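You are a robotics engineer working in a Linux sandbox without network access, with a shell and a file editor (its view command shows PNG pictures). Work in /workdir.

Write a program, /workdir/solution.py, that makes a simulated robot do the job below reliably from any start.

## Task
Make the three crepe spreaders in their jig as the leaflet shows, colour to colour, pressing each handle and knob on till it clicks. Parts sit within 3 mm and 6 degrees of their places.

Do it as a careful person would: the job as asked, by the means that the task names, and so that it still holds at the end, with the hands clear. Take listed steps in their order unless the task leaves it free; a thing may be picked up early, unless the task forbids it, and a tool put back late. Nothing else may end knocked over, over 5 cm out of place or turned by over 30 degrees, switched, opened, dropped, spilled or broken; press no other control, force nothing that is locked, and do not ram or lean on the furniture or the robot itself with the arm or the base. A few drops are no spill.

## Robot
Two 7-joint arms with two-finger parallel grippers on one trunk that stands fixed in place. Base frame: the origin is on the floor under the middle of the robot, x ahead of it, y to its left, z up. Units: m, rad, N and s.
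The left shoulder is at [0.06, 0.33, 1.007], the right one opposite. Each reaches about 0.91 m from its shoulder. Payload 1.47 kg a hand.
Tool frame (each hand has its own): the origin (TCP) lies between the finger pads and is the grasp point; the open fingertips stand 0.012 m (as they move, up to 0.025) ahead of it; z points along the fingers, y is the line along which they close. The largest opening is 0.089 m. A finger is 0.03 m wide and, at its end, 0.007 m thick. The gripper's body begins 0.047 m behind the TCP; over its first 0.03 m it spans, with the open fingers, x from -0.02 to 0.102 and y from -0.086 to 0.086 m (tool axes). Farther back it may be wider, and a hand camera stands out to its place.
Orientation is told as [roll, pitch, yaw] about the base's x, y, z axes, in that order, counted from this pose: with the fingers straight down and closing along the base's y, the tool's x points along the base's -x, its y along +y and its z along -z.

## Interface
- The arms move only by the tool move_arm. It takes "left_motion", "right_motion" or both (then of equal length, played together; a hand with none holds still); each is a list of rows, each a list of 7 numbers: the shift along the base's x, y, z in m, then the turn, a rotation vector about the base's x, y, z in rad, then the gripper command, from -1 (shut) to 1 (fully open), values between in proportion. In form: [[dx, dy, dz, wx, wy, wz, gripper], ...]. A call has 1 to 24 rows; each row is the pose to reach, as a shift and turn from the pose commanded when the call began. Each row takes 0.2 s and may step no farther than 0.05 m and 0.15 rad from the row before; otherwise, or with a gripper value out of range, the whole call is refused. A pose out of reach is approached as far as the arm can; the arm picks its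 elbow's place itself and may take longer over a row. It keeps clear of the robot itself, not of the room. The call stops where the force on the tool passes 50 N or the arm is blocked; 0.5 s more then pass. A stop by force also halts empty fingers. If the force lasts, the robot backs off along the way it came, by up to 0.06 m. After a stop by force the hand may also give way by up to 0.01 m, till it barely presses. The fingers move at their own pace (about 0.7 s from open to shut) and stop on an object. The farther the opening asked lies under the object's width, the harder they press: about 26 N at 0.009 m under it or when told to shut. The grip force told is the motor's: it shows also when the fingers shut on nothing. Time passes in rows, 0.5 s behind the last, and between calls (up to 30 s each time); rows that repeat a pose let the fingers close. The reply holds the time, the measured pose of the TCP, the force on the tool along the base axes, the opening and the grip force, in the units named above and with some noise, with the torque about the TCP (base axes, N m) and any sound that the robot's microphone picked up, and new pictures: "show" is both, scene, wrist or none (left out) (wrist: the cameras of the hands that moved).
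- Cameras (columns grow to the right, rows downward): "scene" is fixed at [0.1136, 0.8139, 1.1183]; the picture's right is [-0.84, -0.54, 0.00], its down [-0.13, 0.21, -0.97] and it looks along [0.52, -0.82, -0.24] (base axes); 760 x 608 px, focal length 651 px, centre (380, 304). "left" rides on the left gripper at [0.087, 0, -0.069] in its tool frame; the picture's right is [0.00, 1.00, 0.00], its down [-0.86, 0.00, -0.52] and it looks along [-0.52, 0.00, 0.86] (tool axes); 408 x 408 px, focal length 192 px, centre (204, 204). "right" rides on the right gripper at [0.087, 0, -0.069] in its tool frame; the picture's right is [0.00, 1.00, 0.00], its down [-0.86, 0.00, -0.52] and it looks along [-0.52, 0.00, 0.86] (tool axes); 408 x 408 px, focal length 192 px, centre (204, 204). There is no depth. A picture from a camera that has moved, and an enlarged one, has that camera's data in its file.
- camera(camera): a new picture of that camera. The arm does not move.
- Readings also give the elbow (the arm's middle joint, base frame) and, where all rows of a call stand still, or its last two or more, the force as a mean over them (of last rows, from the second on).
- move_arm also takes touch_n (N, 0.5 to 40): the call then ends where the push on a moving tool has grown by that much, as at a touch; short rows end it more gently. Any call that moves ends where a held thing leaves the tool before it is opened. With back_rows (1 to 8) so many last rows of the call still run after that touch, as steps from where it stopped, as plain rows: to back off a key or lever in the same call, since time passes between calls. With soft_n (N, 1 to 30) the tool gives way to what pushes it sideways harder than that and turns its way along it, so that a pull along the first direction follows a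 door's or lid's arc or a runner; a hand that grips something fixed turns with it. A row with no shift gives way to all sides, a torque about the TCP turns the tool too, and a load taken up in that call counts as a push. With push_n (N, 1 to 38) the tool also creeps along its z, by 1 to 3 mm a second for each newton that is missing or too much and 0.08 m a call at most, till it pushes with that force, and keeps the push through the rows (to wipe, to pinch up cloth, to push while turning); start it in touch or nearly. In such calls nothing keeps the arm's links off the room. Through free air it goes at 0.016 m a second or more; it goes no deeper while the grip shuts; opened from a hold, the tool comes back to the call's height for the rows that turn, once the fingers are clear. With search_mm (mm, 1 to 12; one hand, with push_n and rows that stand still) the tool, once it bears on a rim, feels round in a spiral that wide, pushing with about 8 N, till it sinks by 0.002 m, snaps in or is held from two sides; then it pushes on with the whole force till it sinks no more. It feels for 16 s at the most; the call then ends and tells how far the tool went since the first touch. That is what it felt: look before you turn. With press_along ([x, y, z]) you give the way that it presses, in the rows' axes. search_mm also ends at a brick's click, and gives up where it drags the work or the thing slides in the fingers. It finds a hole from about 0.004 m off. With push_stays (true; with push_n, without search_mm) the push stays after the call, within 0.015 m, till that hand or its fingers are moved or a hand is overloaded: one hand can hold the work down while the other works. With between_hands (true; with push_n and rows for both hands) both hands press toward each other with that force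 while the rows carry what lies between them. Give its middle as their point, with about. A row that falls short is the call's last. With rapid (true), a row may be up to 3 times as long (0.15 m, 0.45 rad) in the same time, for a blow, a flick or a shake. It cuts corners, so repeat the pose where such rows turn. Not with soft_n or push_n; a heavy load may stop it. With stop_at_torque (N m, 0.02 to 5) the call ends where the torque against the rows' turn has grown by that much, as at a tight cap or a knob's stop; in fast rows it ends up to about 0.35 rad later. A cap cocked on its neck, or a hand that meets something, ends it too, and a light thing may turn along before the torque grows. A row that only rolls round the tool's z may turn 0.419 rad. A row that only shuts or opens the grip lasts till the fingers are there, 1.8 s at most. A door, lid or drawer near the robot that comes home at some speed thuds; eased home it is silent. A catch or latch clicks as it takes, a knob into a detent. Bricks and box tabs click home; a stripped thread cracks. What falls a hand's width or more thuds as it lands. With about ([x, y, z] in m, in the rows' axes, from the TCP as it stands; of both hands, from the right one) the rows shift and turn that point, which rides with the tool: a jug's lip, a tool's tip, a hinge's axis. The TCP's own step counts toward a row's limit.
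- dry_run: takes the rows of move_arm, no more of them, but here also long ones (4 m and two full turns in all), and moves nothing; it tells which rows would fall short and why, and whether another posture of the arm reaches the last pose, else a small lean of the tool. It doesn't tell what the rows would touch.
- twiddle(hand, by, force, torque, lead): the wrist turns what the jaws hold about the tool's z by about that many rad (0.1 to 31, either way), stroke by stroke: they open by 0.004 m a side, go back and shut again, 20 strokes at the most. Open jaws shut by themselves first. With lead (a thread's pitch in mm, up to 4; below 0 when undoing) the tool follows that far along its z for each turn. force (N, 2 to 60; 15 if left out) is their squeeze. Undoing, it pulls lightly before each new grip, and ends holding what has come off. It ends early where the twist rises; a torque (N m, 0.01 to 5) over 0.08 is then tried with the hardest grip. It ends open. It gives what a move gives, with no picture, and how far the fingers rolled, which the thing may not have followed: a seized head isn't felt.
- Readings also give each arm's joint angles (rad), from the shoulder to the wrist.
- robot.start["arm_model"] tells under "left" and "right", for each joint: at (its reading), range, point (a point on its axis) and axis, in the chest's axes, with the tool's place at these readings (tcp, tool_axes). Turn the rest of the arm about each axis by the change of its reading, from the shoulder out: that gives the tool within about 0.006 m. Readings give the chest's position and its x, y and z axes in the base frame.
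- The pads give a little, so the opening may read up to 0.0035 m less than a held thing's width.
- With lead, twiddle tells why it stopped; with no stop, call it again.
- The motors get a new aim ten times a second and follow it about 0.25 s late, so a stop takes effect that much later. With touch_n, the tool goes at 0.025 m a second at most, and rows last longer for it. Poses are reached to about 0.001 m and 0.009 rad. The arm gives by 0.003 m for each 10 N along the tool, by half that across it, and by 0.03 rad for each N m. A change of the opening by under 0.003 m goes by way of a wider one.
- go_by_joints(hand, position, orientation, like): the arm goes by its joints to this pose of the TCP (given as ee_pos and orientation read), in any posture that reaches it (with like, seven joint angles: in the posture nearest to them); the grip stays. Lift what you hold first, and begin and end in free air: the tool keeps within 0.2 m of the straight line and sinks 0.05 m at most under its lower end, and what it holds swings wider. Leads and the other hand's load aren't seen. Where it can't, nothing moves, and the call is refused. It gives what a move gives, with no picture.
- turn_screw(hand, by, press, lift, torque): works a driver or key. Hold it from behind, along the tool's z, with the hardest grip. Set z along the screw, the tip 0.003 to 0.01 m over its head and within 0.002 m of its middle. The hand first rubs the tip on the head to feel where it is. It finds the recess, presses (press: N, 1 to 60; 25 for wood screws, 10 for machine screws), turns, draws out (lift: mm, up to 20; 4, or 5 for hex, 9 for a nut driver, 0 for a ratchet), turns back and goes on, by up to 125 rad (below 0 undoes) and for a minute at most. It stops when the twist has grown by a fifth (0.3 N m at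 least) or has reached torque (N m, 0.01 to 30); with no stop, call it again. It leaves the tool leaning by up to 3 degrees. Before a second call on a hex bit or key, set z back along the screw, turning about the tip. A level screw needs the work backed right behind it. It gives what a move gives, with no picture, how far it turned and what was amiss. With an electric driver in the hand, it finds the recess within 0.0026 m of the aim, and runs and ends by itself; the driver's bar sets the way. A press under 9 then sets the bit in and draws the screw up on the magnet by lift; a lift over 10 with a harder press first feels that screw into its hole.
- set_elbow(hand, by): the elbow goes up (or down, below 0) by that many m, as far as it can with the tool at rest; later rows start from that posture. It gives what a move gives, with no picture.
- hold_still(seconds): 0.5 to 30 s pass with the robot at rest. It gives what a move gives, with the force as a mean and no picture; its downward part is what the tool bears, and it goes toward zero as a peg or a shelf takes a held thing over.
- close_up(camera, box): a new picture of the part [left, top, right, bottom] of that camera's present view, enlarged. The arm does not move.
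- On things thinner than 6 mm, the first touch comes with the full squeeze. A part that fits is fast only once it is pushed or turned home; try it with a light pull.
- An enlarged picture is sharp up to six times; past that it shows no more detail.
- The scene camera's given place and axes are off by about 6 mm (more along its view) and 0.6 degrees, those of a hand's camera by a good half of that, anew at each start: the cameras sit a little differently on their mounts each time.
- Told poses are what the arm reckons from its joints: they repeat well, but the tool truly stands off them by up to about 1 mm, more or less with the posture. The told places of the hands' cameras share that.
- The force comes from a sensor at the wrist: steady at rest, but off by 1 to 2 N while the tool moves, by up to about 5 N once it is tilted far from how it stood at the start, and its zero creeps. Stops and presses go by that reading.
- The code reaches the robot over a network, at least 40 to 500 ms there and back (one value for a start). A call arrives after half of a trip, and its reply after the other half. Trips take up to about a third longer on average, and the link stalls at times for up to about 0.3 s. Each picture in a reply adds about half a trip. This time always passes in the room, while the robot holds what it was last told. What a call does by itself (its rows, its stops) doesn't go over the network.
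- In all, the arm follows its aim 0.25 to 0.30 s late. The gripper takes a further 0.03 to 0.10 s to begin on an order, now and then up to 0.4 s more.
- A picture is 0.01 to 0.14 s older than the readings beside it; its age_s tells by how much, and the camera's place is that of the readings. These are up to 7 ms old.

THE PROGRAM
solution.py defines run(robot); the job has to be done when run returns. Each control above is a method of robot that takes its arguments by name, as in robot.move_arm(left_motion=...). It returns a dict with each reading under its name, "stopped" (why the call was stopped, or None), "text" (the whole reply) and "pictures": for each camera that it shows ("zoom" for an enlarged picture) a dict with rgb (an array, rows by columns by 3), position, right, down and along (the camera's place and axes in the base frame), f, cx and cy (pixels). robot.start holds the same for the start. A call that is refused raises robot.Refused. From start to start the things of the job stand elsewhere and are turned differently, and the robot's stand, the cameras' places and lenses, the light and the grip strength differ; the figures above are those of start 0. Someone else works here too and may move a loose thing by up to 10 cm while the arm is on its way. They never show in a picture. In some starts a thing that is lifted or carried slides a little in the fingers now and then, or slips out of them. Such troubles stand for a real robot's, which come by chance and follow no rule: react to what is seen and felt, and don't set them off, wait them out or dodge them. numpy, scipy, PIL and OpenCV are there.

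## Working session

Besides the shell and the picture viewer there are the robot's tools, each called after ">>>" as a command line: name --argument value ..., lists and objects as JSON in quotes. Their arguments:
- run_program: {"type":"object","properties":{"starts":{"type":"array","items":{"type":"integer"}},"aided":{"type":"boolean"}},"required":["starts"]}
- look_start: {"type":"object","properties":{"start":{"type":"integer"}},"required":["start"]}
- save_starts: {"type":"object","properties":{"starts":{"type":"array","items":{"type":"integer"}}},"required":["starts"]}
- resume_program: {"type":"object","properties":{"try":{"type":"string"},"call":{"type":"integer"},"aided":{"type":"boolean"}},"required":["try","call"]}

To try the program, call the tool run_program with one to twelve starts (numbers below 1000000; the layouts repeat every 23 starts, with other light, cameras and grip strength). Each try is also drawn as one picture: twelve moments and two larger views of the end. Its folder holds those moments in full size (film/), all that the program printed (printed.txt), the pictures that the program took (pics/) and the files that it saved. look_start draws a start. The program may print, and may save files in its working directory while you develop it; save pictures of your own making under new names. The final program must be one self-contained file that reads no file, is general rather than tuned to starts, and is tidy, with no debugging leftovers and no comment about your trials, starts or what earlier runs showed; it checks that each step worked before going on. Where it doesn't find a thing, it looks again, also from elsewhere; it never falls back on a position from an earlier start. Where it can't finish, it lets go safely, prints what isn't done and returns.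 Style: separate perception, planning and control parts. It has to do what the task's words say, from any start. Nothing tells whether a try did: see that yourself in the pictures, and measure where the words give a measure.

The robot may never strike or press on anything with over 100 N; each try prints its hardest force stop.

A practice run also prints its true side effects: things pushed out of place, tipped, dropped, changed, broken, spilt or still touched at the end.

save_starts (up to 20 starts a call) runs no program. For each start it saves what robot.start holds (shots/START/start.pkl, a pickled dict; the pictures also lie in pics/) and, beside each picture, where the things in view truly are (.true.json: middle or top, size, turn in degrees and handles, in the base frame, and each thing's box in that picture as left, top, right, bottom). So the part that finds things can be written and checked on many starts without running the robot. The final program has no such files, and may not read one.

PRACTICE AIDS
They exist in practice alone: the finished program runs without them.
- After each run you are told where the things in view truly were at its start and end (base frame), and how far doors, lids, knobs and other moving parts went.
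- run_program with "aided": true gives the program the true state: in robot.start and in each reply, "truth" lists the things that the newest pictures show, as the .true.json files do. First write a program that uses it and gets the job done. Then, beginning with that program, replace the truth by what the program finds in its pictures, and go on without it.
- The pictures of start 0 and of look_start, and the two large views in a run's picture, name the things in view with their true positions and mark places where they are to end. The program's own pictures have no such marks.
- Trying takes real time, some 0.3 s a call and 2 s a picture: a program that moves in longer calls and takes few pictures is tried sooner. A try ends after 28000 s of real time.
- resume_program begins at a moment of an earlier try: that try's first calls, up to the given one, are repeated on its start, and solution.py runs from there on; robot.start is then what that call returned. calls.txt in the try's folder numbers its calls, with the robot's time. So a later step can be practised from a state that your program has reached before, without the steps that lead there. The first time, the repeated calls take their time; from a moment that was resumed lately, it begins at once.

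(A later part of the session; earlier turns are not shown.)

>>> run_program --starts '[0,17,5,12]' --aided true

```text
start 0: the program ran to its end; ended at 439 s after 226 calls; force stops 0; side effects: none; picture: runs/010_start0/film.png
truly, at the start (base frame, m): short spreader bar middle [0.768, 0.23, 0.75], turned -173.0 degrees; medium spreader bar middle [0.446, 0.106, 0.75], turned -25.0 degrees; long spreader bar middle [0.665, 0.173, 0.75], turned -39.0 degrees; short spreader handle middle [0.616, -0.428, 0.821], turned -98.0 degrees; red handle knob middle [0.52, -0.382, 0.755], turned 130.0 degrees; medium spreader handle middle [0.631, -0.329, 0.831], turned -98.0 degrees; green handle knob middle [0.658, -0.505, 0.755], turned -175.0 degrees; long spreader handle middle [0.624, -0.378, 0.841], turned -98.0 degrees; blue handle knob middle [0.448, -0.226, 0.755], turned 148.0 degrees
truly, at the end (base frame, m): short spreader bar middle [0.641, 0.011, 0.762], turned 90.0 degrees; medium spreader bar middle [0.641, -0.075, 0.762], turned -90.0 degrees; long spreader bar middle [0.641, -0.16, 0.762], turned -90.0 degrees; short spreader handle middle [0.641, 0.011, 0.831], turned -96.0 degrees; red handle knob middle [0.641, 0.011, 0.907], turned 150.0 degrees; medium spreader handle middle [0.641, -0.075, 0.841], turned -87.0 degrees; green handle knob middle [0.641, -0.075, 0.927], turned -170.0 degrees; long spreader handle middle [0.641, -0.16, 0.851], turned -90.0 degrees; blue handle knob middle [0.641, -0.16, 0.947], turned 125.0 degrees; handle stand middle [0.624, -0.377, 0.751], turned -98.0 degrees
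8  1.89 -0.18 -0.12 -0.18] 
[ 414.5]    #211 l 2 [0. 0. 0.]  p=[0.4476, -0.2257, 0.7699] w=0.0251 F=[-0.4, 1.4, -1.9] 
[ 416.0]    #212 l 4 [ 0.  0. 40.]  p=[0.4472, -0.2252, 0.8102] w=0.0251 F=[0.0, 1.4, -2.4] 
[ 416.8]    #213 l 1 [0. 0. 0.] {'show': 'wrist'} p=[0.4471, -0.2254, 0.81] w=0.0251 F=[-0.1, 1.4, -2.6] 
[ 416.8]  find_held blue knob v[57] p=[ 0.4478 -0.226   0.7806] z=[-0. -0.  1.] yaw=8.1 sup=1.00 pnt=0.95 n=37 TRUE c=[0.447, -0.226, 0.795] tilt=0 err=[0.8 0.  0.1] (0.5s)
[ 416.8] INSERT
[ 416.8] BRING
[ 422.1]    #215 l 19 [193.4 105.9 179.3]  p=[0.6411, -0.119, 0.9892] w=0.0251 F=[-0.4, 0.9, -1.7] q=[ 0.08  0.83  0.74  1.16  0.04  0.94 -1.05] 
[ 422.9]    #216 l 1 [0. 0. 0.] {'show': 'wrist'} p=[0.6409, -0.1193, 0.9894] w=0.0251 F=[-0.3, 1.0, -1.7] 
[ 422.9]  find_held blue knob v[58] p=[ 0.6407 -0.1201  0.9595] z=[0.007 0.003 1.   ] yaw=-15.2 sup=1.00 pnt=0.95 n=36 TRUE c=[0.641, -0.12, 0.974] tilt=0 err=[-0.2 -0.1 -0. ] (0.5s)
[ 422.9]  find_again blue handle v[58, 59] p=[ 0.6402 -0.1595  0.7719] z=[ 0.004 -0.006  1.   ] yaw=-0.2 sup=0.79 pnt=0.25 n=128 TRUE c=[0.641, -0.16, 0.851] tilt=0 err=[-0.5  0.  -0.1] (0.1s)
[ 426.0]    #218 l 9 [  0.1 -40.6 -12.6] {'touch_n': 6} p=[0.6409, -0.1597, 0.9765] w=0.0251 F=[-0.5, 0.8, -1.6] 
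[ 426.8]    #219 l 1 [0. 0. 0.] {'show': 'wrist'} p=[0.641, -0.1595, 0.9768] w=0.0251 F=[-0.5, 1.0, -1.9] 
[ 426.8]  find_held blue knob v[60] p=[ 0.641  -0.1603  0.947 ] z=[ 0.005 -0.008  1.   ] yaw=-15.2 sup=1.00 pnt=0.95 n=36 TRUE c=[0.641, -0.16, 0.962] tilt=0 err=[ 0.  -0.4 -0.5] (0.3s)
[ 426.8] LOWER
[ 430.1]    #220 l 3 [0. 0. 0.] {'push_n': 14, 'search_mm': 4} p=[0.6412, -0.161, 0.9619] w=0.0251 F=[-1.2, 1.0, -0.6] heard: snap STOP stopped in row 3 (left hand): it sank and bears again, or is held from two sides; the commanded pose is now th
[ 430.1] LOWER -> True
[ 430.1] RELEASE
[ 431.4]    #221 l 2 [0. 0. 0.]  p=[0.6412, -0.1611, 0.9619] w=0.0465 F=[-0.3, 1.0, -1.6] 
[ 433.3]    #222 l 6 [ 0.  0. 65.]  p=[0.6411, -0.1615, 1.0265] w=0.0465 F=[-0.6, 0.9, -1.4] 
[ 434.2]    #223 l 1 [0. 0. 0.] {'show': 'wrist'} p=[0.6414, -0.1613, 1.0266] w=0.0465 F=[-0.4, 0.9, -1.7] 
[ 434.2] IS_SEATED blue knob
[ 434.2] IS_SEATED -> True
[ 435.7]    #225 l 3 [ 0.   0.  33.4]  p=[0.6412, -0.1612, 1.0602] w=0.0465 F=[-0.3, 0.9, -1.7] 
[ 438.5]    #226 l J   p=[0.4698, 0.4203, 1.0803] w=0.0465 F=[1.0, 0.9, -0.8] q=[-0.18 -0.51 -0.03  2.33 -0.02  0.92 -0.  ] 
All three spreaders are made.
[ 438.5] END real 563 cpu 41 views 62

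start 17: the program ran to its end; ended at 439 s after 238 calls; force stops 0; side effects: none; picture: runs/010_start17/film.png
truly, at the start (base frame, m): short spreader bar middle [0.699, 0.52, 0.75], turned 166.0 degrees; medium spreader bar middle [0.566, 0.517, 0.75], turned -24.0 degrees; long spreader bar middle [0.661, 0.345, 0.75], turned -67.0 degrees; short spreader handle middle [0.669, -0.173, 0.821], turned -105.0 degrees; red handle knob middle [0.49, -0.167, 0.755], turned 26.0 degrees; medium spreader handle middle [0.696, -0.076, 0.831], turned -105.0 degrees; green handle knob middle [0.439, -0.005, 0.755], turned -44.0 degrees; long spreader handle middle [0.682, -0.125, 0.841], turned -105.0 degrees; blue handle knob middle [0.818, -0.115, 0.755], turned 145.0 degrees; handle stand middle [0.682, -0.125, 0.751], turned -105.0 degrees
truly, at the end (base frame, m): short spreader bar middle [0.641, 0.21, 0.762], turned 90.0 degrees; medium spreader bar middle [0.64, 0.125, 0.762], turned -90.0 degrees; long spreader bar middle [0.641, 0.041, 0.762], turned -90.0 degrees; short spreader handle middle [0.641, 0.21, 0.831], turned -98.0 degrees; red handle knob middle [0.641, 0.21, 0.907], turned 76.0 degrees; medium spreader handle middle [0.64, 0.125, 0.841], turned -70.0 degrees; green handle knob middle [0.64, 0.125, 0.927], turned -79.0 degrees; long spreader handle middle [0.641, 0.041, 0.851], turned -120.0 degrees; blue handle knob middle [0.641, 0.041, 0.947], turned 125.0 degrees; handle stand middle [0.683, -0.125, 0.751], turned -105.0 degrees
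.6, -0.4, 0.0] 
[ 416.3]    #223 r 4 [ 0.  0. 40.]  p=[0.8154, -0.1161, 0.8105] w=0.0252 F=[-0.4, -0.4, -0.7] 
[ 417.1]    #224 r 1 [0. 0. 0.] {'show': 'wrist'} p=[0.8154, -0.1162, 0.8101] w=0.0252 F=[-0.3, -0.3, -0.6] 
[ 417.1]  find_held blue knob v[60] p=[ 0.8175 -0.1159  0.7795] z=[-0.002 -0.001  1.   ] yaw=4.3 sup=0.97 pnt=0.92 n=35 TRUE c=[0.818, -0.116, 0.794] tilt=0 err=[-0.5  0.1  0. ] (0.3s)
[ 417.1] INSERT
[ 417.1] BRING
[ 423.1]    #226 r 24 [-216.5  156.6  180.6]  p=[0.5988, 0.0409, 0.9908] w=0.0252 F=[-0.4, 0.1, -0.3] q=[ 0.85  0.3  -0.18  1.79 -0.61  0.61  1.11] 
[ 424.0]    #227 r 1 [ 0.1 -0.5 -0.1]  p=[0.599, 0.0404, 0.9906] w=0.0252 F=[-0.3, -0.2, -0.3] 
[ 424.8]    #228 r 1 [0. 0. 0.] {'show': 'wrist'} p=[0.599, 0.0404, 0.9906] w=0.0252 F=[-0.3, -0.1, -0.5] 
[ 424.8]  find_held blue knob v[61] p=[0.6011 0.0395 0.9607] z=[ 0.002 -0.     1.   ] yaw=-14.8 sup=0.94 pnt=0.89 n=34 TRUE c=[0.601, 0.04, 0.974] tilt=0 err=[ 0.1 -0.5  1.2] (0.4s)
[ 424.8]  find_again blue handle v[61, 62] p=[0.6399 0.0396 0.7718] z=[0.    0.001 1.   ] yaw=0.1 sup=0.83 pnt=0.00 n=124 TRUE c=[0.641, 0.04, 0.851] tilt=0 err=[-1.  -0.3 -0.2] (0.1s)
[ 427.7]    #230 r 9 [ 38.8   0.3 -13.9] {'touch_n': 6} p=[0.6383, 0.0403, 0.9771] w=0.0252 F=[-0.1, -0.3, -0.3] 
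[ 428.5]    #231 r 1 [0. 0. 0.] {'show': 'wrist'} p=[0.6379, 0.0405, 0.9767] w=0.0252 F=[-0.2, -0.4, -0.3] 
[ 428.5]  find_held blue knob v[63] p=[0.6403 0.0394 0.947 ] z=[-0.003  0.     1.   ] yaw=-15.0 sup=0.70 pnt=0.67 n=26 TRUE c=[0.64, 0.04, 0.96] tilt=0 err=[ 0.2 -0.6  1.5] (0.5s)
[ 428.5] LOWER
[ 431.6]    #232 r 3 [0. 0. 0.] {'push_n': 14, 'search_mm': 4} p=[0.6381, 0.0418, 0.9627] w=0.0252 F=[-0.8, -0.1, 0.7] heard: snap STOP stopped in row 3 (right hand): it sank and bears again, or is held from two sides; the commanded pose is now t
[ 431.6] LOWER -> True
[ 431.6] RELEASE
[ 432.8]    #233 r 2 [0. 0. 0.]  p=[0.6389, 0.0422, 0.9628] w=0.0463 F=[-0.4, -0.2, -0.2] 
[ 434.6]    #234 r 6 [ 0.  0. 65.]  p=[0.6383, 0.0422, 1.0278] w=0.0463 F=[-0.5, -0.3, -0.4] 
[ 435.5]    #235 r 1 [0. 0. 0.] {'show': 'wrist'} p=[0.6384, 0.0421, 1.0276] w=0.0463 F=[-0.5, -0.1, -0.2] 
[ 435.5] IS_SEATED blue knob
[ 435.5] IS_SEATED -> True
[ 436.8]    #237 r 3 [ 0.   0.  32.4]  p=[0.6385, 0.0417, 1.0602] w=0.0463 F=[-0.4, 0.0, -0.4] 
[ 438.6]    #238 r J   p=[0.4698, -0.3126, 1.0801] w=0.0463 F=[-0.1, -0.2, -0.3] q=[-0.02 -0.54  0.09  2.35 -0.08  0.94  0.3 ] 
All three spreaders are made.
[ 438.6] END real 582 cpu 47 views 65

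start 5: the program ran to its end; ended at 442 s after 227 calls; force stops 0; side effects: none; picture: runs/010_start5/film.png
truly, at the start (base frame, m): short spreader bar middle [0.552, 0.449, 0.75], turned -44.0 degrees; medium spreader bar middle [0.461, 0.214, 0.75], turned -13.0 degrees; long spreader bar middle [0.672, 0.415, 0.75], turned -178.0 degrees; short spreader handle middle [0.719, -0.186, 0.821], turned -129.0 degrees; red handle knob middle [0.716, -0.361, 0.755], turned 51.0 degrees; medium spreader handle middle [0.782, -0.108, 0.831], turned -129.0 degrees; green handle knob middle [0.546, -0.16, 0.755], turned -106.0 degrees; long spreader handle middle [0.75, -0.147, 0.841], turned -129.0 degrees; blue handle knob middle [0.482, -0.178, 0.755], turned -2.0 degrees; handle stand middle [0.75, -0.147, 0.751], turned -129.0 degrees
truly, at the end (base frame, m): short spreader bar middle [0.64, 0.16, 0.762], turned -90.0 degrees; medium spreader bar middle [0.641, 0.075, 0.762], turned -90.0 degrees; long spreader bar middle [0.64, -0.01, 0.762], turned 90.0 degrees; short spreader handle middle [0.64, 0.16, 0.831], turned -120.0 degrees; red handle knob middle [0.64, 0.16, 0.907], turned 47.0 degrees; medium spreader handle middle [0.641, 0.075, 0.841], turned -92.0 degrees; green handle knob middle [0.641, 0.075, 0.927], turned -107.0 degrees; long spreader handle middle [0.64, -0.01, 0.851], turned -136.0 degrees; blue handle knob middle [0.64, -0.01, 0.947], turned -24.0 degrees; spreader leaflet middle [0.842, 0.372, 0.873], turned -80.0 degrees
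2 l 4 [ 0.  0. 40.]  p=[0.4824, -0.1757, 0.81] w=0.0256 F=[0.2, 0.1, 0.1] 
[ 418.4]    #213 l 1 [0. 0. 0.] {'show': 'wrist'} p=[0.4822, -0.1761, 0.8099] w=0.0256 F=[0.1, 0.3, 0.0] 
[ 418.4]  find_held blue knob v[59] p=[ 0.4835 -0.1774  0.7799] z=[-0.001  0.002  1.   ] yaw=-8.9 sup=1.00 pnt=0.95 n=38 TRUE c=[0.483, -0.178, 0.795] tilt=0 err=[ 0.5  0.6 -0.6] (0.3s)
[ 418.4] INSERT
[ 418.4] BRING
[ 424.4]    #215 l 24 [  2.5 210.6 179.8]  p=[0.484, 0.034, 0.9899] w=0.0256 F=[-0.3, 0.3, 0.4] q=[-1.07  0.82  1.7   2.16 -0.38  0.75 -0.82] 
[ 426.6]    #216 l 8 [157.1   0.5  -0.2]  p=[0.6417, 0.0351, 0.9897] w=0.0256 F=[0.0, 0.4, 0.3] 
[ 427.4]    #217 l 1 [0. 0. 0.] {'show': 'wrist'} p=[0.6416, 0.0352, 0.9895] w=0.0256 F=[-0.1, 0.4, 0.1] 
[ 427.4]  find_held blue knob v[60] p=[0.642  0.0338 0.9593] z=[0.006 0.002 1.   ] yaw=-30.9 sup=1.00 pnt=0.95 n=38 TRUE c=[0.642, 0.034, 0.974] tilt=0 err=[ 0.1 -0.2 -0.2] (0.3s)
[ 427.4]  find_again blue handle v[60, 61] p=[ 0.6388 -0.0086  0.7715] z=[ 0.004 -0.005  1.   ] yaw=-0.9 sup=0.74 pnt=0.40 n=125 TRUE c=[0.639, -0.009, 0.851] tilt=0 err=[ 0.1  0.  -0.5] (0.1s)
[ 430.5]    #219 l 10 [ -2.6 -43.4 -12.8] {'touch_n': 6} p=[0.6397, -0.008, 0.9767] w=0.0256 F=[0.1, 0.5, -0.2] q=[-0.46  0.97  1.28  1.45 -0.42  0.96 -0.94] 
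[ 431.3]    #220 l 1 [0. 0. 0.] {'show': 'wrist'} p=[0.6393, -0.0084, 0.977] w=0.0256 F=[0.0, 0.2, -0.2] 
[ 431.3]  find_held blue knob v[62] p=[ 0.6401 -0.0098  0.9471] z=[-0.001 -0.002  1.   ] yaw=-30.8 sup=1.00 pnt=0.95 n=38 TRUE c=[0.64, -0.01, 0.962] tilt=0 err=[ 0.1  0.2 -0.4] (0.5s)
[ 431.3] LOWER
[ 434.4]    #221 l 3 [0. 0. 0.] {'push_n': 14, 'search_mm': 4} p=[0.6393, -0.0089, 0.9621] w=0.0256 F=[0.1, 0.3, 0.8] heard: snap STOP stopped in row 3 (left hand): it sank and bears again, or is held from two sides; the commanded pose is now th
[ 434.4] LOWER -> True
[ 434.4] RELEASE
[ 435.6]    #222 l 2 [0. 0. 0.]  p=[0.6394, -0.0089, 0.9621] w=0.0456 F=[0.1, 0.3, 0.1] 
[ 437.6]    #223 l 6 [ 0.  0. 65.]  p=[0.6396, -0.0092, 1.027] w=0.0456 F=[0.1, 0.1, -0.1] 
[ 438.4]    #224 l 1 [0. 0. 0.] {'show': 'wrist'} p=[0.6396, -0.0092, 1.0271] w=0.0456 F=[0.1, 0.2, -0.1] 
[ 438.4] IS_SEATED blue knob
[ 438.4] IS_SEATED -> True
[ 439.8]    #226 l 3 [ 0.   0.  32.9]  p=[0.6394, -0.0092, 1.0596] w=0.0456 F=[0.1, 0.3, 0.0] 
[ 442.3]    #227 l J   p=[0.4695, 0.4202, 1.0804] w=0.0456 F=[0.1, 0.3, 0.3] q=[-0.16 -0.51 -0.05  2.33 -0.02  0.92  0.  ] 
All three spreaders are made.
[ 442.3] END real 574 cpu 51 views 64

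start 12: the program ran to its end; ended at 41 s after 17 calls; force stops 0; side effects: none; picture: runs/010_start12/film.png
truly, at the start (base frame, m): short spreader bar middle [0.722, 0.363, 0.75], turned -90.0 degrees; medium spreader bar middle [0.571, 0.366, 0.75], turned -54.0 degrees; long spreader bar middle [0.447, 0.196, 0.75], turned 23.0 degrees; short spreader handle middle [0.646, -0.196, 0.821], turned -73.0 degrees; red handle knob middle [0.846, -0.059, 0.755], turned 14.0 degrees; medium spreader handle middle [0.616, -0.101, 0.831], turned -73.0 degrees; green handle knob middle [0.522, -0.097, 0.755], turned 92.0 degrees; long spreader handle middle [0.631, -0.148, 0.841], turned -73.0 degrees; blue handle knob middle [0.41, -0.123, 0.755], turned 143.0 degrees; handle stand middle [0.631, -0.148, 0.751], turned -73.0 degrees
truly, at the end (base frame, m): short spreader bar middle [0.722, 0.363, 0.75], turned -90.0 degrees; medium spreader bar middle [0.571, 0.366, 0.75], turned -54.0 degrees; long spreader bar middle [0.447, 0.196, 0.75], turned 23.0 degrees; short spreader handle middle [0.646, -0.196, 0.821], turned -73.0 degrees; red handle knob middle [0.846, -0.059, 0.755], turned 14.0 degrees; medium spreader handle middle [0.616, -0.101, 0.831], turned -73.0 degrees; green handle knob middle [0.522, -0.097, 0.755], turned 92.0 degrees; long spreader handle middle [0.631, -0.148, 0.841], turned -73.0 degrees; blue handle knob middle [0.41, -0.123, 0.755], turned 143.0 degrees; handle stand middle [0.631, -0.148, 0.751], turned -73.0 degrees
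2] p=[ 0.6484 -0.1978  0.762 ] z=[-0.004  0.007  1.   ] yaw=-1.2 sup=0.77 pnt=0.69 n=59 TRUE c=[0.646, -0.196, 0.821] tilt=0 err=[ 2.1 -1.4 -0. ] (1.1s)
[  19.8]  find_upright green handle v[1, 2] p=[ 0.6181 -0.1011  0.762 ] z=[0.    0.005 1.   ] yaw=4.9 sup=0.66 pnt=0.79 n=65 TRUE c=[0.616, -0.101, 0.831] tilt=0 err=[ 2.1  0.3 -0. ] (0.8s)
[  19.8]  find_upright blue handle v[1, 2] p=[ 0.6329 -0.1495  0.762 ] z=[0.003 0.006 1.   ] yaw=3.4 sup=0.83 pnt=0.77 n=71 TRUE c=[0.631, -0.148, 0.841] tilt=0 err=[ 2.2 -1.   0. ] (0.7s)
[  19.8]  find_upright red bar v[1, 2] p=[0.7239 0.3589 0.7605] z=[0. 0. 1.] yaw=179.7 sup=0.89 pnt=0.82 n=194 TRUE c=[0.722, 0.363, 0.75] tilt=0 err=[ 1.9 -4.1  0.5] (1.1s)
[  19.8]  find_upright green bar v[1, 2] p=[0.5731 0.3632 0.7604] z=[0. 0. 1.] yaw=-144.2 sup=0.74 pnt=0.71 n=116 TRUE c=[0.571, 0.366, 0.75] tilt=0 err=[ 2.1 -2.8  0.4] (0.5s)
[  19.8]  find_upright blue bar v[1, 2] None TRUE c=[0.447, 0.196, 0.75] tilt=0 (0.7s)
[  19.8]  find_upright red knob v[1, 2] p=[ 0.847  -0.0619  0.7401] z=[-0. -0.  1.] yaw=3.0 sup=0.69 pnt=0.66 n=25 TRUE c=[0.846, -0.059, 0.755] tilt=0 err=[ 1.  -2.9 -0.4] (0.2s)
[  19.8]  find_upright green knob v[1, 2] p=[ 0.5229 -0.0982  0.74  ] z=[-0.  0.  1.] yaw=9.1 sup=0.86 pnt=0.78 n=18 TRUE c=[0.522, -0.097, 0.755] tilt=0 err=[ 0.9 -1.2 -0.5] (0.2s)
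[  19.8]  find_upright blue knob v[1, 2] p=[ 0.4093 -0.124   0.74  ] z=[ 0. -0.  1.] yaw=-3.7 sup=0.83 pnt=0.75 n=15 TRUE c=[0.41, -0.123, 0.755] tilt=0 err=[-0.7 -1.  -0.5] (0.1s)
[  28.0]    #11 r 14 [  53.1  181.7 -241.6]  p=[0.5129, 0.0295, 0.8283] w=0.0889 F=[1.5, -0.3, -0.8] q=[-1.8  -0.91  2.37  2.39 -0.14 -1.14  0.64] 
[  29.2]    #12 r 1 [0. 0. 0.] {'show': 'wrist'} p=[0.513, 0.0296, 0.8284] w=0.0889 F=[1.7, -0.4, -0.9] 
[  36.8]    #14 r 24 [ 21.7  52.2 114.1]  p=[0.5347, 0.0817, 0.9419] w=0.0889 F=[0.6, -0.4, -0.3] q=[-2.09 -1.09  1.9   0.9  -1.86 -1.35  2.36] 
[  38.1]    #15 r 7 [ 71.    0.1 -29.4]  p=[0.5555, 0.0817, 0.9432] w=0.0889 F=[0.2, 0.1, -0.3] 
[  39.5]    #16 r 24 [  0.    0.  116.8] {'touch_n': 15} p=[0.5542, 0.0811, 0.9498] w=0.0889 F=[1.0, -0.4, -0.5] q=[-2.32 -1.21  1.81  0.45 -1.72 -1.46  2.56] 
[  40.9]    #17 r 23 [ -4.2   0.6 110.2] {'touch_n': 15} p=[0.5532, 0.08, 0.955] w=0.0889 F=[0.8, -0.4, -0.2] q=[-2.26 -1.2   1.75  0.56 -1.67 -1.46  2.49] 
the right hand has no way up
Not done: red bar, green bar, blue bar, red handle, green handle, blue handle, red knob, green knob, blue knob
[  40.9] END real 47 cpu 6 views 4
```

```bash
cd /workdir; ls -la . src dev; ls -la --time-style=full-iso runs/ | tail -20; wc -l src/*
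```

```text
.:
total 120
drwxr-xr-x  8 agent agent  4096 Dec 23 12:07 .
drwxr-xr-x 22 root  root   4096 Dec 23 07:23 ..
-rwxr-xr-x  1 agent agent   206 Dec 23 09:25 build.sh
drwxr-xr-x  2 agent agent  4096 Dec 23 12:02 dev
drwxr-xr-x  2 agent agent  4096 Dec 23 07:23 pics
drwxr-xr-x 13 agent agent  4096 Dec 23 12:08 runs
drwxr-xr-x 28 agent agent  4096 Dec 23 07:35 shots
-rw-r--r--  1 agent agent 85482 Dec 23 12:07 solution.py
drwxr-xr-x  2 agent agent  4096 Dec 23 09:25 src
drwxr-xr-x  3 agent agent  4096 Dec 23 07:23 start0

dev:
total 8564
drwxr-xr-x 2 agent agent    4096 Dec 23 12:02 .
drwxr-xr-x 8 agent agent    4096 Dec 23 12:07 ..
-rw-r--r-- 1 agent agent    1167 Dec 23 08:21 c1.py
-rw-r--r-- 1 agent agent    1752 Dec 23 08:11 g1.py
-rw-r--r-- 1 agent agent    3384 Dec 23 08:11 g2.py
-rw-r--r-- 1 agent agent    1219 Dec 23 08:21 g3.py
-rw-r--r-- 1 agent agent    1390 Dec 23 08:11 geo.py
-rw-r--r-- 1 agent agent     555 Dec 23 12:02 held.py
-rw-r--r-- 1 agent agent    7256 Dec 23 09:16 jigs.pkl
-rw-r--r-- 1 agent agent    1417 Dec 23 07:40 kin0.py
-rw-r--r-- 1 agent agent    1399 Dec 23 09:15 lay.py
-rw-r--r-- 1 agent agent    1326 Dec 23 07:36 lib0.py
-rw-r--r-- 1 agent agent    1755 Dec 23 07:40 lib1.py
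-rw-r--r-- 1 agent agent    1416 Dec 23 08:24 load.py
-rw-r--r-- 1 agent agent 2572845 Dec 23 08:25 m1.png
-rw-r--r-- 1 agent agent 3169310 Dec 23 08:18 m2.png
-rw-r--r-- 1 agent agent 2916576 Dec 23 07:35 m3.png
-rw-r--r-- 1 agent agent     176 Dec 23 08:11 mL.npy
-rw-r--r-- 1 agent agent     176 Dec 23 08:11 mR.npy
-rw-r--r-- 1 agent agent     768 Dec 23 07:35 mont.py
-rw-r--r-- 1 agent agent     819 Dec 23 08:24 p1.py
-rw-r--r-- 1 agent agent    1269 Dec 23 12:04 pl1.py
-rw-r--r-- 1 agent agent    1133 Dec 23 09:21 pl2.py
-rw-r--r-- 1 agent agent     274 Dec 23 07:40 show.py
-rw-r--r-- 1 agent agent     761 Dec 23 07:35 summ.py
-rw-r--r-- 1 agent agent    3684 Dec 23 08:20 t.py
-rw-r--r-- 1 agent agent     916 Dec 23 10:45 vw.py

src:
total 104
drwxr-xr-x 2 agent agent  4096 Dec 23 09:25 .
drwxr-xr-x 8 agent agent  4096 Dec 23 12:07 ..
-rw-r--r-- 1 agent agent  3831 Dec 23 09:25 a_head.py
-rw-r--r-- 1 agent agent 12058 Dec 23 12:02 b_shapes.py
-rw-r--r-- 1 agent agent 20479 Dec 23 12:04 c_percept.py
-rw-r--r-- 1 agent agent 22062 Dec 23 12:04 d_plan.py
-rw-r--r-- 1 agent agent  4707 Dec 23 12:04 e_hand.py
-rw-r--r-- 1 agent agent 17294 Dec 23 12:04 f_job.py
-rw-r--r-- 1 agent agent  5051 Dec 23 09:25 z_dev.py
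total 52
drwxr-xr-x 13 agent agent 4096 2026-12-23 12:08:16.297958312 +0000 .
drwxr-xr-x  8 agent agent 4096 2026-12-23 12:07:18.477960909 +0000 ..
drwxr-xr-x  3 agent agent 4096 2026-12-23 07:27:14.810715543 +0000 002_start1
drwxr-xr-x  4 agent agent 4096 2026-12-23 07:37:04.106689078 +0000 004_start0
drwxr-xr-x  4 agent agent 4096 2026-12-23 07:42:34.494674241 +0000 005_start0
drwxr-xr-x  4 agent agent 4096 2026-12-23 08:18:11.566578268 +0000 006_start0
drwxr-xr-x  4 agent agent 4096 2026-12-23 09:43:05.242349516 +0000 007_start2
drwxr-xr-x  4 agent agent 4096 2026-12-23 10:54:53.234156049 +0000 008_start2
drwxr-xr-x  4 agent agent 4096 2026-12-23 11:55:53.033991692 +0000 009_start2
drwxr-xr-x  4 agent agent 4096 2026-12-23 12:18:11.389931588 +0000 010_start0
drwxr-xr-x  4 agent agent 4096 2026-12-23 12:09:11.533955832 +0000 010_start12
drwxr-xr-x  4 agent agent 4096 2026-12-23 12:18:38.169930385 +0000 010_start17
drwxr-xr-x  4 agent agent 4096 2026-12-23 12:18:30.421930733 +0000 010_start5
  122 src/a_head.py
  262 src/b_shapes.py
  400 src/c_percept.py
  409 src/d_plan.py
  112 src/e_hand.py
  392 src/f_job.py
   87 src/z_dev.py
 1784 total
```

```bash
cd /workdir; cat src/a_head.py src/b_shapes.py
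```

```text
"""Assemble three crepe spreaders in their jig: first the bars, then the handles, then the knobs.

Parts of the program:
  shapes      what the things look like and how much room they take
  perception  finds the things in the hand cameras' pictures and fits their outlines
  planning    chooses grasps and clear paths with a model of the arms
  control     moves the hands, and checks every step by sight, force and sound

Poses are 4 x 4 matrices in the base frame. Units: m, rad, N.
"""
import re
from collections import namedtuple
from itertools import islice, product

import cv2
import numpy as np
from scipy.optimize import least_squares
from scipy.spatial.transform import Rotation

# ======================================================================================
# Geometry
# ======================================================================================

X, Y, Z = np.eye(3)


def turn(vector):
    """Rotation matrix of a rotation vector."""
    return cv2.Rodrigues(np.asarray(vector, float))[0]


def turn_vector(matrix):
    return Rotation.from_matrix(matrix).as_rotvec()


def pose(position=(0, 0, 0), rotation=None):
    result = np.eye(4)
    result[:3, 3] = position
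    if rotation is not None:
        result[:3, :3] = rotation
    return result


def inverse(frame):
    return pose(-frame[:3, 3] @ frame[:3, :3], frame[:3, :3].T)


def carry(frame, points):
    """Points given in a frame, told in that frame's parent."""
    return np.asarray(points) @ frame[:3, :3].T + frame[:3, 3]


def shifted(frame, shift):
    return pose(frame[:3, 3] + shift, frame[:3, :3])


def unit(vectors):
    return vectors / (np.linalg.norm(vectors, axis=-1, keepdims=True) + 1e-12)


def wrap(angle):
    return (angle + np.pi) % (2 * np.pi) - np.pi


def heading_of(vector):
    return np.arctan2(vector[1], vector[0])


def angle_between(a, b):
    return float(np.arccos(np.clip(unit(a) @ unit(b), -1, 1)))


def shortest_turn(a, b):
    """The smallest rotation that takes direction a to direction b."""
    return turn(unit(np.cross(a, b)) * angle_between(a, b))


def ramp(value, low, high):
    return np.clip((value - low) / (high - low), 0, 1)


class Boxes:
    """A set of turned boxes, each a frame and three half sizes."""

    def __init__(self, boxes):
        boxes = list(boxes)
        frames = np.array([frame for frame, _ in boxes]).reshape(-1, 4, 4)
        self.half = np.array([half for _, half in boxes]).reshape(-1, 3)
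        self.axes = frames[:, :3, :3].transpose(1, 0, 2).reshape(3, -1)
        self.offset = np.einsum('bi,bij->bj', frames[:, :3, 3], frames[:, :3, :3])

    def local(self, points):
        return (points @ self.axes).reshape(len(points), -1, 3) - self.offset

    def distance(self, points):
        """Signed distance of each point from the nearest box."""
        if not len(self.half):
            return np.ones(len(points))
        over = np.abs(self.local(points)) - self.half
        outside = np.sqrt(np.square(np.maximum(over, 0)).sum(-1))
        return (outside + np.minimum(over.max(-1), 0)).min(1)

    def hide(self, eye, points):
        """Whether a box lies between the eye and each point."""
        if not len(self.half) or not len(points):
            return np.zeros(len(points), bool)
        start = self.local(eye[None])
        way = self.local(points + 0.002 * unit(eye - points)) - start + 1e-12
        a, b = (-self.half - start) / way, (self.half - start) / way
        enter, leave = np.minimum(a, b).max(-1), np.maximum(a, b).min(-1)
        return ((enter < leave) & (enter < 1) & (leave > 0)).any(1)


def box(low, high):
    low, high = np.minimum(low, high), np.maximum(low, high)
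    return pose((low + high) / 2), (high - low) / 2


def placed(frame, boxes):
    return [(frame @ inner, half) for inner, half in boxes]


# ======================================================================================
# Shapes
#
# A part's z points up when it is assembled, and its origin is where it meets the part
# below: the middle of a bar's top, a handle's lower shoulder, a knob's base.
# ======================================================================================

RED, GREEN, BLUE, WOOD, DARK = range(5)
COLOURS = {RED: 'red', GREEN: 'green', BLUE: 'blue'}

TABLE = 0.74
BENCH_HALF = (0.4, 0.6)
BOARD = 0.012
BOARD_HALF = (0.115, 0.135)
CRADLE_TOP = 0.026
SLOT = {RED: 0.085, GREEN: 0.0, BLUE: -0.085}
STAND_HALF = (0.08, 0.03)
STAND_TOP = 0.022
LEAFLET_WIDTH, LEAFLET_HEIGHT, LEAFLET_LEAN = 0.427, 0.295, 0.43

BAR_WIDTH, BAR_HEIGHT = 0.022, 0.020
BAR_LENGTH = {RED: 0.12, GREEN: 0.15, BLUE: 0.18}
HOLE_RADIUS = {RED: 0.0041, GREEN: 0.0051, BLUE: 0.0061}
DOT_RADIUS, DOT_INSET = 0.0055, 0.014

HANDLE_LENGTH = {RED: 0.12, GREEN: 0.14, BLUE: 0.16}
HANDLE_RADIUS = {RED: 0.0065, GREEN: 0.0075, BLUE: 0.0085}
TENON, PEG = 0.012, 0.010
BAND = (0.034, 0.018)

KNOB_PROFILE = ((0.0, 0.0085), (0.0045, 0.0115), (0.011, 0.013), (0.018, 0.013),
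                (0.0235, 0.011), (0.0275, 0.007), (0.029, 0.002))
KNOB_RADIUS, KNOB_HEIGHT, KNOB_MIDDLE = 0.013, 0.029, 0.0145

FULL_OPENING = 0.0888
CAMERA_MOUNT = np.array([0.087, 0, -0.069])

Ring = namedtuple('Ring', 'points tangent inward facing paint')


class Shape:
    """What is known of a thing before it is seen, in its own frame.

    pieces   convex point sets with their paint; together they give the outline
    rings    painted or drilled circles on the surface
    band     (low z, high z, paint) of a stretch of the outline with another paint
    anchors  (point, paint): the middles of its patches of colour
    probes   (x, y, z, radius, paint): points for a quick test of a guessed pose
    boxes    the room it takes as an obstacle
    balls    (x, y, z, radius): the room it takes when it is carried
    """

    def __init__(self, pieces=(), rings=(), band=None, anchors=(), probes=(), boxes=(), balls=()):
        self.pieces, self.rings, self.band = list(pieces), list(rings), band
        self.anchors = [(np.array(point, float), paint) for point, paint in anchors]
        self.probes = np.array(probes, float).reshape(-1, 5)
        self.boxes = list(boxes)
        self.balls = np.array(balls, float).reshape(-1, 4)


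def spokes(count):
    angles = np.arange(count) * 2 * np.pi / count
    return np.column_stack([np.cos(angles), np.sin(angles), np.zeros(count)])


def lathe(profile):
    return np.vstack([spokes(48) * radius + Z * z for z, radius in profile])


def flat_ring(centre, radius, paint, facing=Z):
    out = spokes(24)
    return Ring(out * radius + centre, np.cross(Z, out), -out, np.tile(facing, (24, 1)), paint)


def round_ring(z, radius, inward, paint):
    out = spokes(48)
    return Ring(out * radius + Z * z, np.cross(Z, out), np.tile(inward, (48, 1)), out, paint)


def bar_shape(colour):
    half = np.array([BAR_LENGTH[colour], BAR_WIDTH, BAR_HEIGHT]) / 2
    middle, edge = -Z * half[2], 0.002
    ball = unit(np.array([d for d in product((0, 1, 2), repeat=3) if any(d)], float))
    body = np.vstack([(half - edge + edge * ball) * signs for signs in product((-1, 1), repeat=3)])
    dots = [X * side * (half[0] - DOT_INSET) for side in (-1, 1)]
    spine = np.linspace(0.014, half[0] - 0.026, 4)
    return Shape(
        pieces=[(body + middle, WOOD)],
        rings=[flat_ring(dot, DOT_RADIUS, colour) for dot in dots]
        + [flat_ring(-0.0015 * Z, HOLE_RADIUS[colour], DARK)],
        anchors=[(dots[1], colour)],
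        probes=[(*dot, 0, colour) for dot in dots for _ in range(4)]
        + [(side * x, 0, -0.006, 0.012, WOOD) for x in spine for side in (-1, 1)],
        boxes=[(pose(middle), half)],
        balls=[(x, y, z, 0.005) for x in np.linspace(0.004 - half[0], half[0] - 0.004, 19)
               for y in (-0.0065, 0.0065) for z in (-0.015, -0.005)])


def handle_shape(colour):
    length, radius = HANDLE_LENGTH[colour], HANDLE_RADIUS[colour]
    tenon, peg = radius - 0.0027, radius - 0.0035
    low, high = length - BAND[0], length - BAND[1]
    spine = [*np.linspace(0.005, low - 0.008, 10), length - 0.011, length - 0.005]
    return Shape(
        pieces=[(lathe([(0, radius), (length, radius)]), WOOD),
                (lathe([(-TENON, tenon - 0.001), (0.0015 - TENON, tenon), (0, tenon)]), WOOD),
                (lathe([(length, peg), (length + PEG - 0.0015, peg), (length + PEG, peg - 0.001)]), WOOD)],
        rings=[round_ring(low, radius, Z, colour), round_ring(high, radius, -Z, colour)],
        band=(low, high, colour),
        anchors=[(Z * (low + high) / 2, colour)],
        probes=[(0, 0, z, radius, WOOD) for z in spine]
        + [(0, 0, z, 0, colour) for z in np.linspace(low + 0.004, high - 0.004, 3)],
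        boxes=[box((-radius, -radius, -TENON), (radius, radius, length + PEG))],
        balls=[(0, 0, z, radius) for z in np.linspace(radius, length + PEG - radius, 16)]
        + [(0, 0, tenon - TENON, tenon)])


def knob_shape(colour):
    return Shape(
        pieces=[(lathe(KNOB_PROFILE), colour)],
        anchors=[(Z * KNOB_MIDDLE, colour)],
        probes=[(*(0.008 * spoke + Z * KNOB_MIDDLE), 0, colour) for spoke in spokes(8)],
        boxes=[box((-0.012, -0.012, 0), (0.012, 0.012, KNOB_HEIGHT))],
        balls=[(0, 0, z, KNOB_RADIUS) for z in (KNOB_RADIUS, KNOB_HEIGHT - KNOB_RADIUS)])


def jig_shape():
    """A board with a U-shaped cradle for each end of each bar; origin on the table, x along the bars."""
    pieces, anchors, probes = [], [], []
    boxes = [box((-BOARD_HALF[0], -BOARD_HALF[1], 0), (*BOARD_HALF, BOARD))]
    width, side_wall, end_wall, depth, chamfer = 0.0187, 0.007, 0.0087, 0.0293, 0.0025

    def section(wall):
        return [(0, BOARD), (0, CRADLE_TOP), (wall - chamfer, CRADLE_TOP),
                (wall, CRADLE_TOP - chamfer), (wall, BOARD)]

    for colour, end in product(COLOURS, (-1, 1)):
        x, y = BAR_LENGTH[colour] / 2 + 0.0093, SLOT[colour]
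        walls = [[(end * (x - d), y + side * width, z) for side in (-1, 1) for d, z in section(end_wall)]]
        walls += [[(end * (x - e), y + side * (width - d), z)
                   for e in (end_wall, depth) for d, z in section(side_wall)] for side in (-1, 1)]
        for wall in map(np.array, walls):
            pieces.append((wall, colour))
            boxes.append(box(wall.min(0), wall.max(0)))
            probes.append((*wall.mean(0), 0, colour))
        anchors.append(((end * (x - 0.012), y, 0.021), colour))
    return Shape(pieces=pieces, anchors=anchors, probes=probes, boxes=boxes)


def leaflet_shape():
    """A card that leans back along x; origin in the middle of its lower edge."""
    face = pose(rotation=turn(Y * LEAFLET_LEAN))
    card = box((-0.002, -LEAFLET_WIDTH / 2, 0), (0.03, LEAFLET_WIDTH / 2, LEAFLET_HEIGHT))
    foot = box((0.02, -LEAFLET_WIDTH / 2, 0), (0.16, LEAFLET_WIDTH / 2, 0.03))
    return Shape(boxes=placed(face, [card]) + [foot])


def stand_shape():
    return Shape(boxes=[box((-STAND_HALF[0], -STAND_HALF[1], 0), (*STAND_HALF, STAND_TOP))])


def fingertip(opening):
    """How far the fingertips stand ahead of the TCP."""
    return float(np.interp(opening, (0, 0.022, 0.044, 0.066, 0.089), (0.0245, 0.0245, 0.023, 0.019, 0.012)))


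def gripper_boxes(opening):
    """The parts of a gripper that its own camera sees, in the tool frame."""
    inner, tip = opening / 2 - 0.0007, fingertip(opening)
    boxes = [box((-0.026, -0.052, -0.09), (0.029, 0.052, -0.046))]
    for side in (-1, 1):
        boxes.append(box((-0.016, side * inner, tip - 0.04), (0.016, side * (inner + 0.013), tip + 0.001)))
        boxes.append(box((-0.013, side * (inner + 0.002), -0.05), (0.013, side * (inner + 0.05), tip - 0.034)))
    return boxes


def gripper_balls(opening):
    """Balls that fill a gripper, in the tool frame: those of the fingers, and all others."""
    inner, tip = opening / 2, fingertip(opening)
    knuckle = 0.052 + 0.42 * opening
    fingers, body = [], []
    for side in (-1, 1):
        fingers += [(x, side * (inner + 0.0035), tip - z, 0.0035)
                    for x in np.linspace(-0.0115, 0.0115, 5) for z in (0.0035, 0.01, 0.018, 0.027, 0.036)]
        fingers += [(x, side * (inner + 0.008), tip - z, 0.005) for x in (-0.004, 0.004) for z in (0.012, 0.022, 0.032)]
        body += [(0, side * y, z, 0.01) for y, z in np.linspace(
            (inner + 0.012, tip - 0.043), (knuckle - 0.01, tip - 0.072), 4)]
    body += [(0, y, -0.07, 0.026) for y in (-0.028, -0.01, 0.01, 0.028)]
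    body += [(x, y, -0.057, 0.011) for x in (-0.015, 0.015) for y in (-0.04, -0.02, 0, 0.02, 0.04)]
    body += [(0, y, z, 0.036) for y in (-0.016, 0.016) for z in (-0.095, -0.125)]
    body += [(0, 0, -0.165, 0.045), (0, 0.045, -0.165, 0.014), (0, -0.045, -0.165, 0.014), (0, 0, -0.205, 0.046)]
    body += [(-0.05, y, z, 0.016) for y in (-0.009, 0.009) for z in (-0.09, -0.11)]
    body += [(0.092, 0, -0.08, 0.023), (0.07, 0, -0.098, 0.01), (0.05, 0, -0.112, 0.01)]
    return np.array(fingers), np.array(body)


class Thing:
    """A thing on the table, and where it was last seen (None if that isn't known)."""

    def __init__(self, kind, shape, colour=None):
        self.kind, self.shape, self.colour = kind, shape, colour
        self.pose = None
        self.last_seen = np.array([0.6, 0.0, TABLE])
        self.fitted = self.clicked = False

    def __str__(self):
        return self.kind if self.colour is None else f'{COLOURS[self.colour]} {self.kind}'

    @property
    def middle(self):
        """The middle of the thing in its own frame."""
        return self.shape.boxes[0][0][:3, 3]

    @property
    def width(self):
        return {'bar': BAR_WIDTH, 'handle': 2 * HANDLE_RADIUS[self.colour], 'knob': 2 * KNOB_RADIUS}[self.kind]

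    def apart(self, a, b):
        """How far the thing's ends move between two poses, not counting turns that leave it the same."""
        half = self.shape.boxes[0][1]
        ends = self.middle + np.outer((-1, 1), np.eye(3)[half.argmax()] * half.max())
        orders = (ends, ends[::-1]) if self.kind == 'bar' else (ends,)
        moved = min(np.linalg.norm(carry(a, ends) - carry(b, order), axis=1).max() for order in orders)
        return max(moved, np.linalg.norm(a[:3, 2] - b[:3, 2]) * half.min())


class World:
    def __init__(self):
        self.jig = Thing('jig', jig_shape())
        self.leaflet = Thing('leaflet', leaflet_shape())
        self.stand = Thing('stand', stand_shape())
        self.bars = {c: Thing('bar', bar_shape(c), c) for c in COLOURS}
        self.handles = {c: Thing('handle', handle_shape(c), c) for c in COLOURS}
        self.knobs = {c: Thing('knob', knob_shape(c), c) for c in COLOURS}
        self.parts = [*self.bars.values(), *self.handles.values(), *self.knobs.values()]

    def boxes(self, without=()):
        return [item for thing in (self.jig, self.leaflet, self.stand, *self.parts)
                if thing.pose is not None and thing not in without
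                for item in placed(thing.pose, thing.shape.boxes)]

    def bench(self):
        """The low and high corners of the bench's top; the jig is screwed to its middle."""
        middle = self.jig.pose[:2, 3]
        return middle - BENCH_HALF, middle + BENCH_HALF

    def walls(self):
        """The walls along the bench's right and far sides."""
        (_, right), (far, _) = self.bench()
        return [box((-1, right - 1, 0), (2, right, 2)), box((far, -2, 0), (far + 1, 2, 2))]

    def base_of(self, part):
        """The thing that a part is fitted to."""
        return {'bar': self.jig, 'handle': self.bars[part.colour], 'knob': self.handles[part.colour]}[part.kind]

    def seat(self, part):
        """Where a part belongs, given where the thing below it is."""
        offset = {'bar': (0, SLOT[part.colour], BOARD + BAR_HEIGHT), 'handle': (0, 0, 0),
                  'knob': (0, 0, HANDLE_LENGTH[part.colour])}[part.kind]
        return self.base_of(part).pose @ pose(offset)
```

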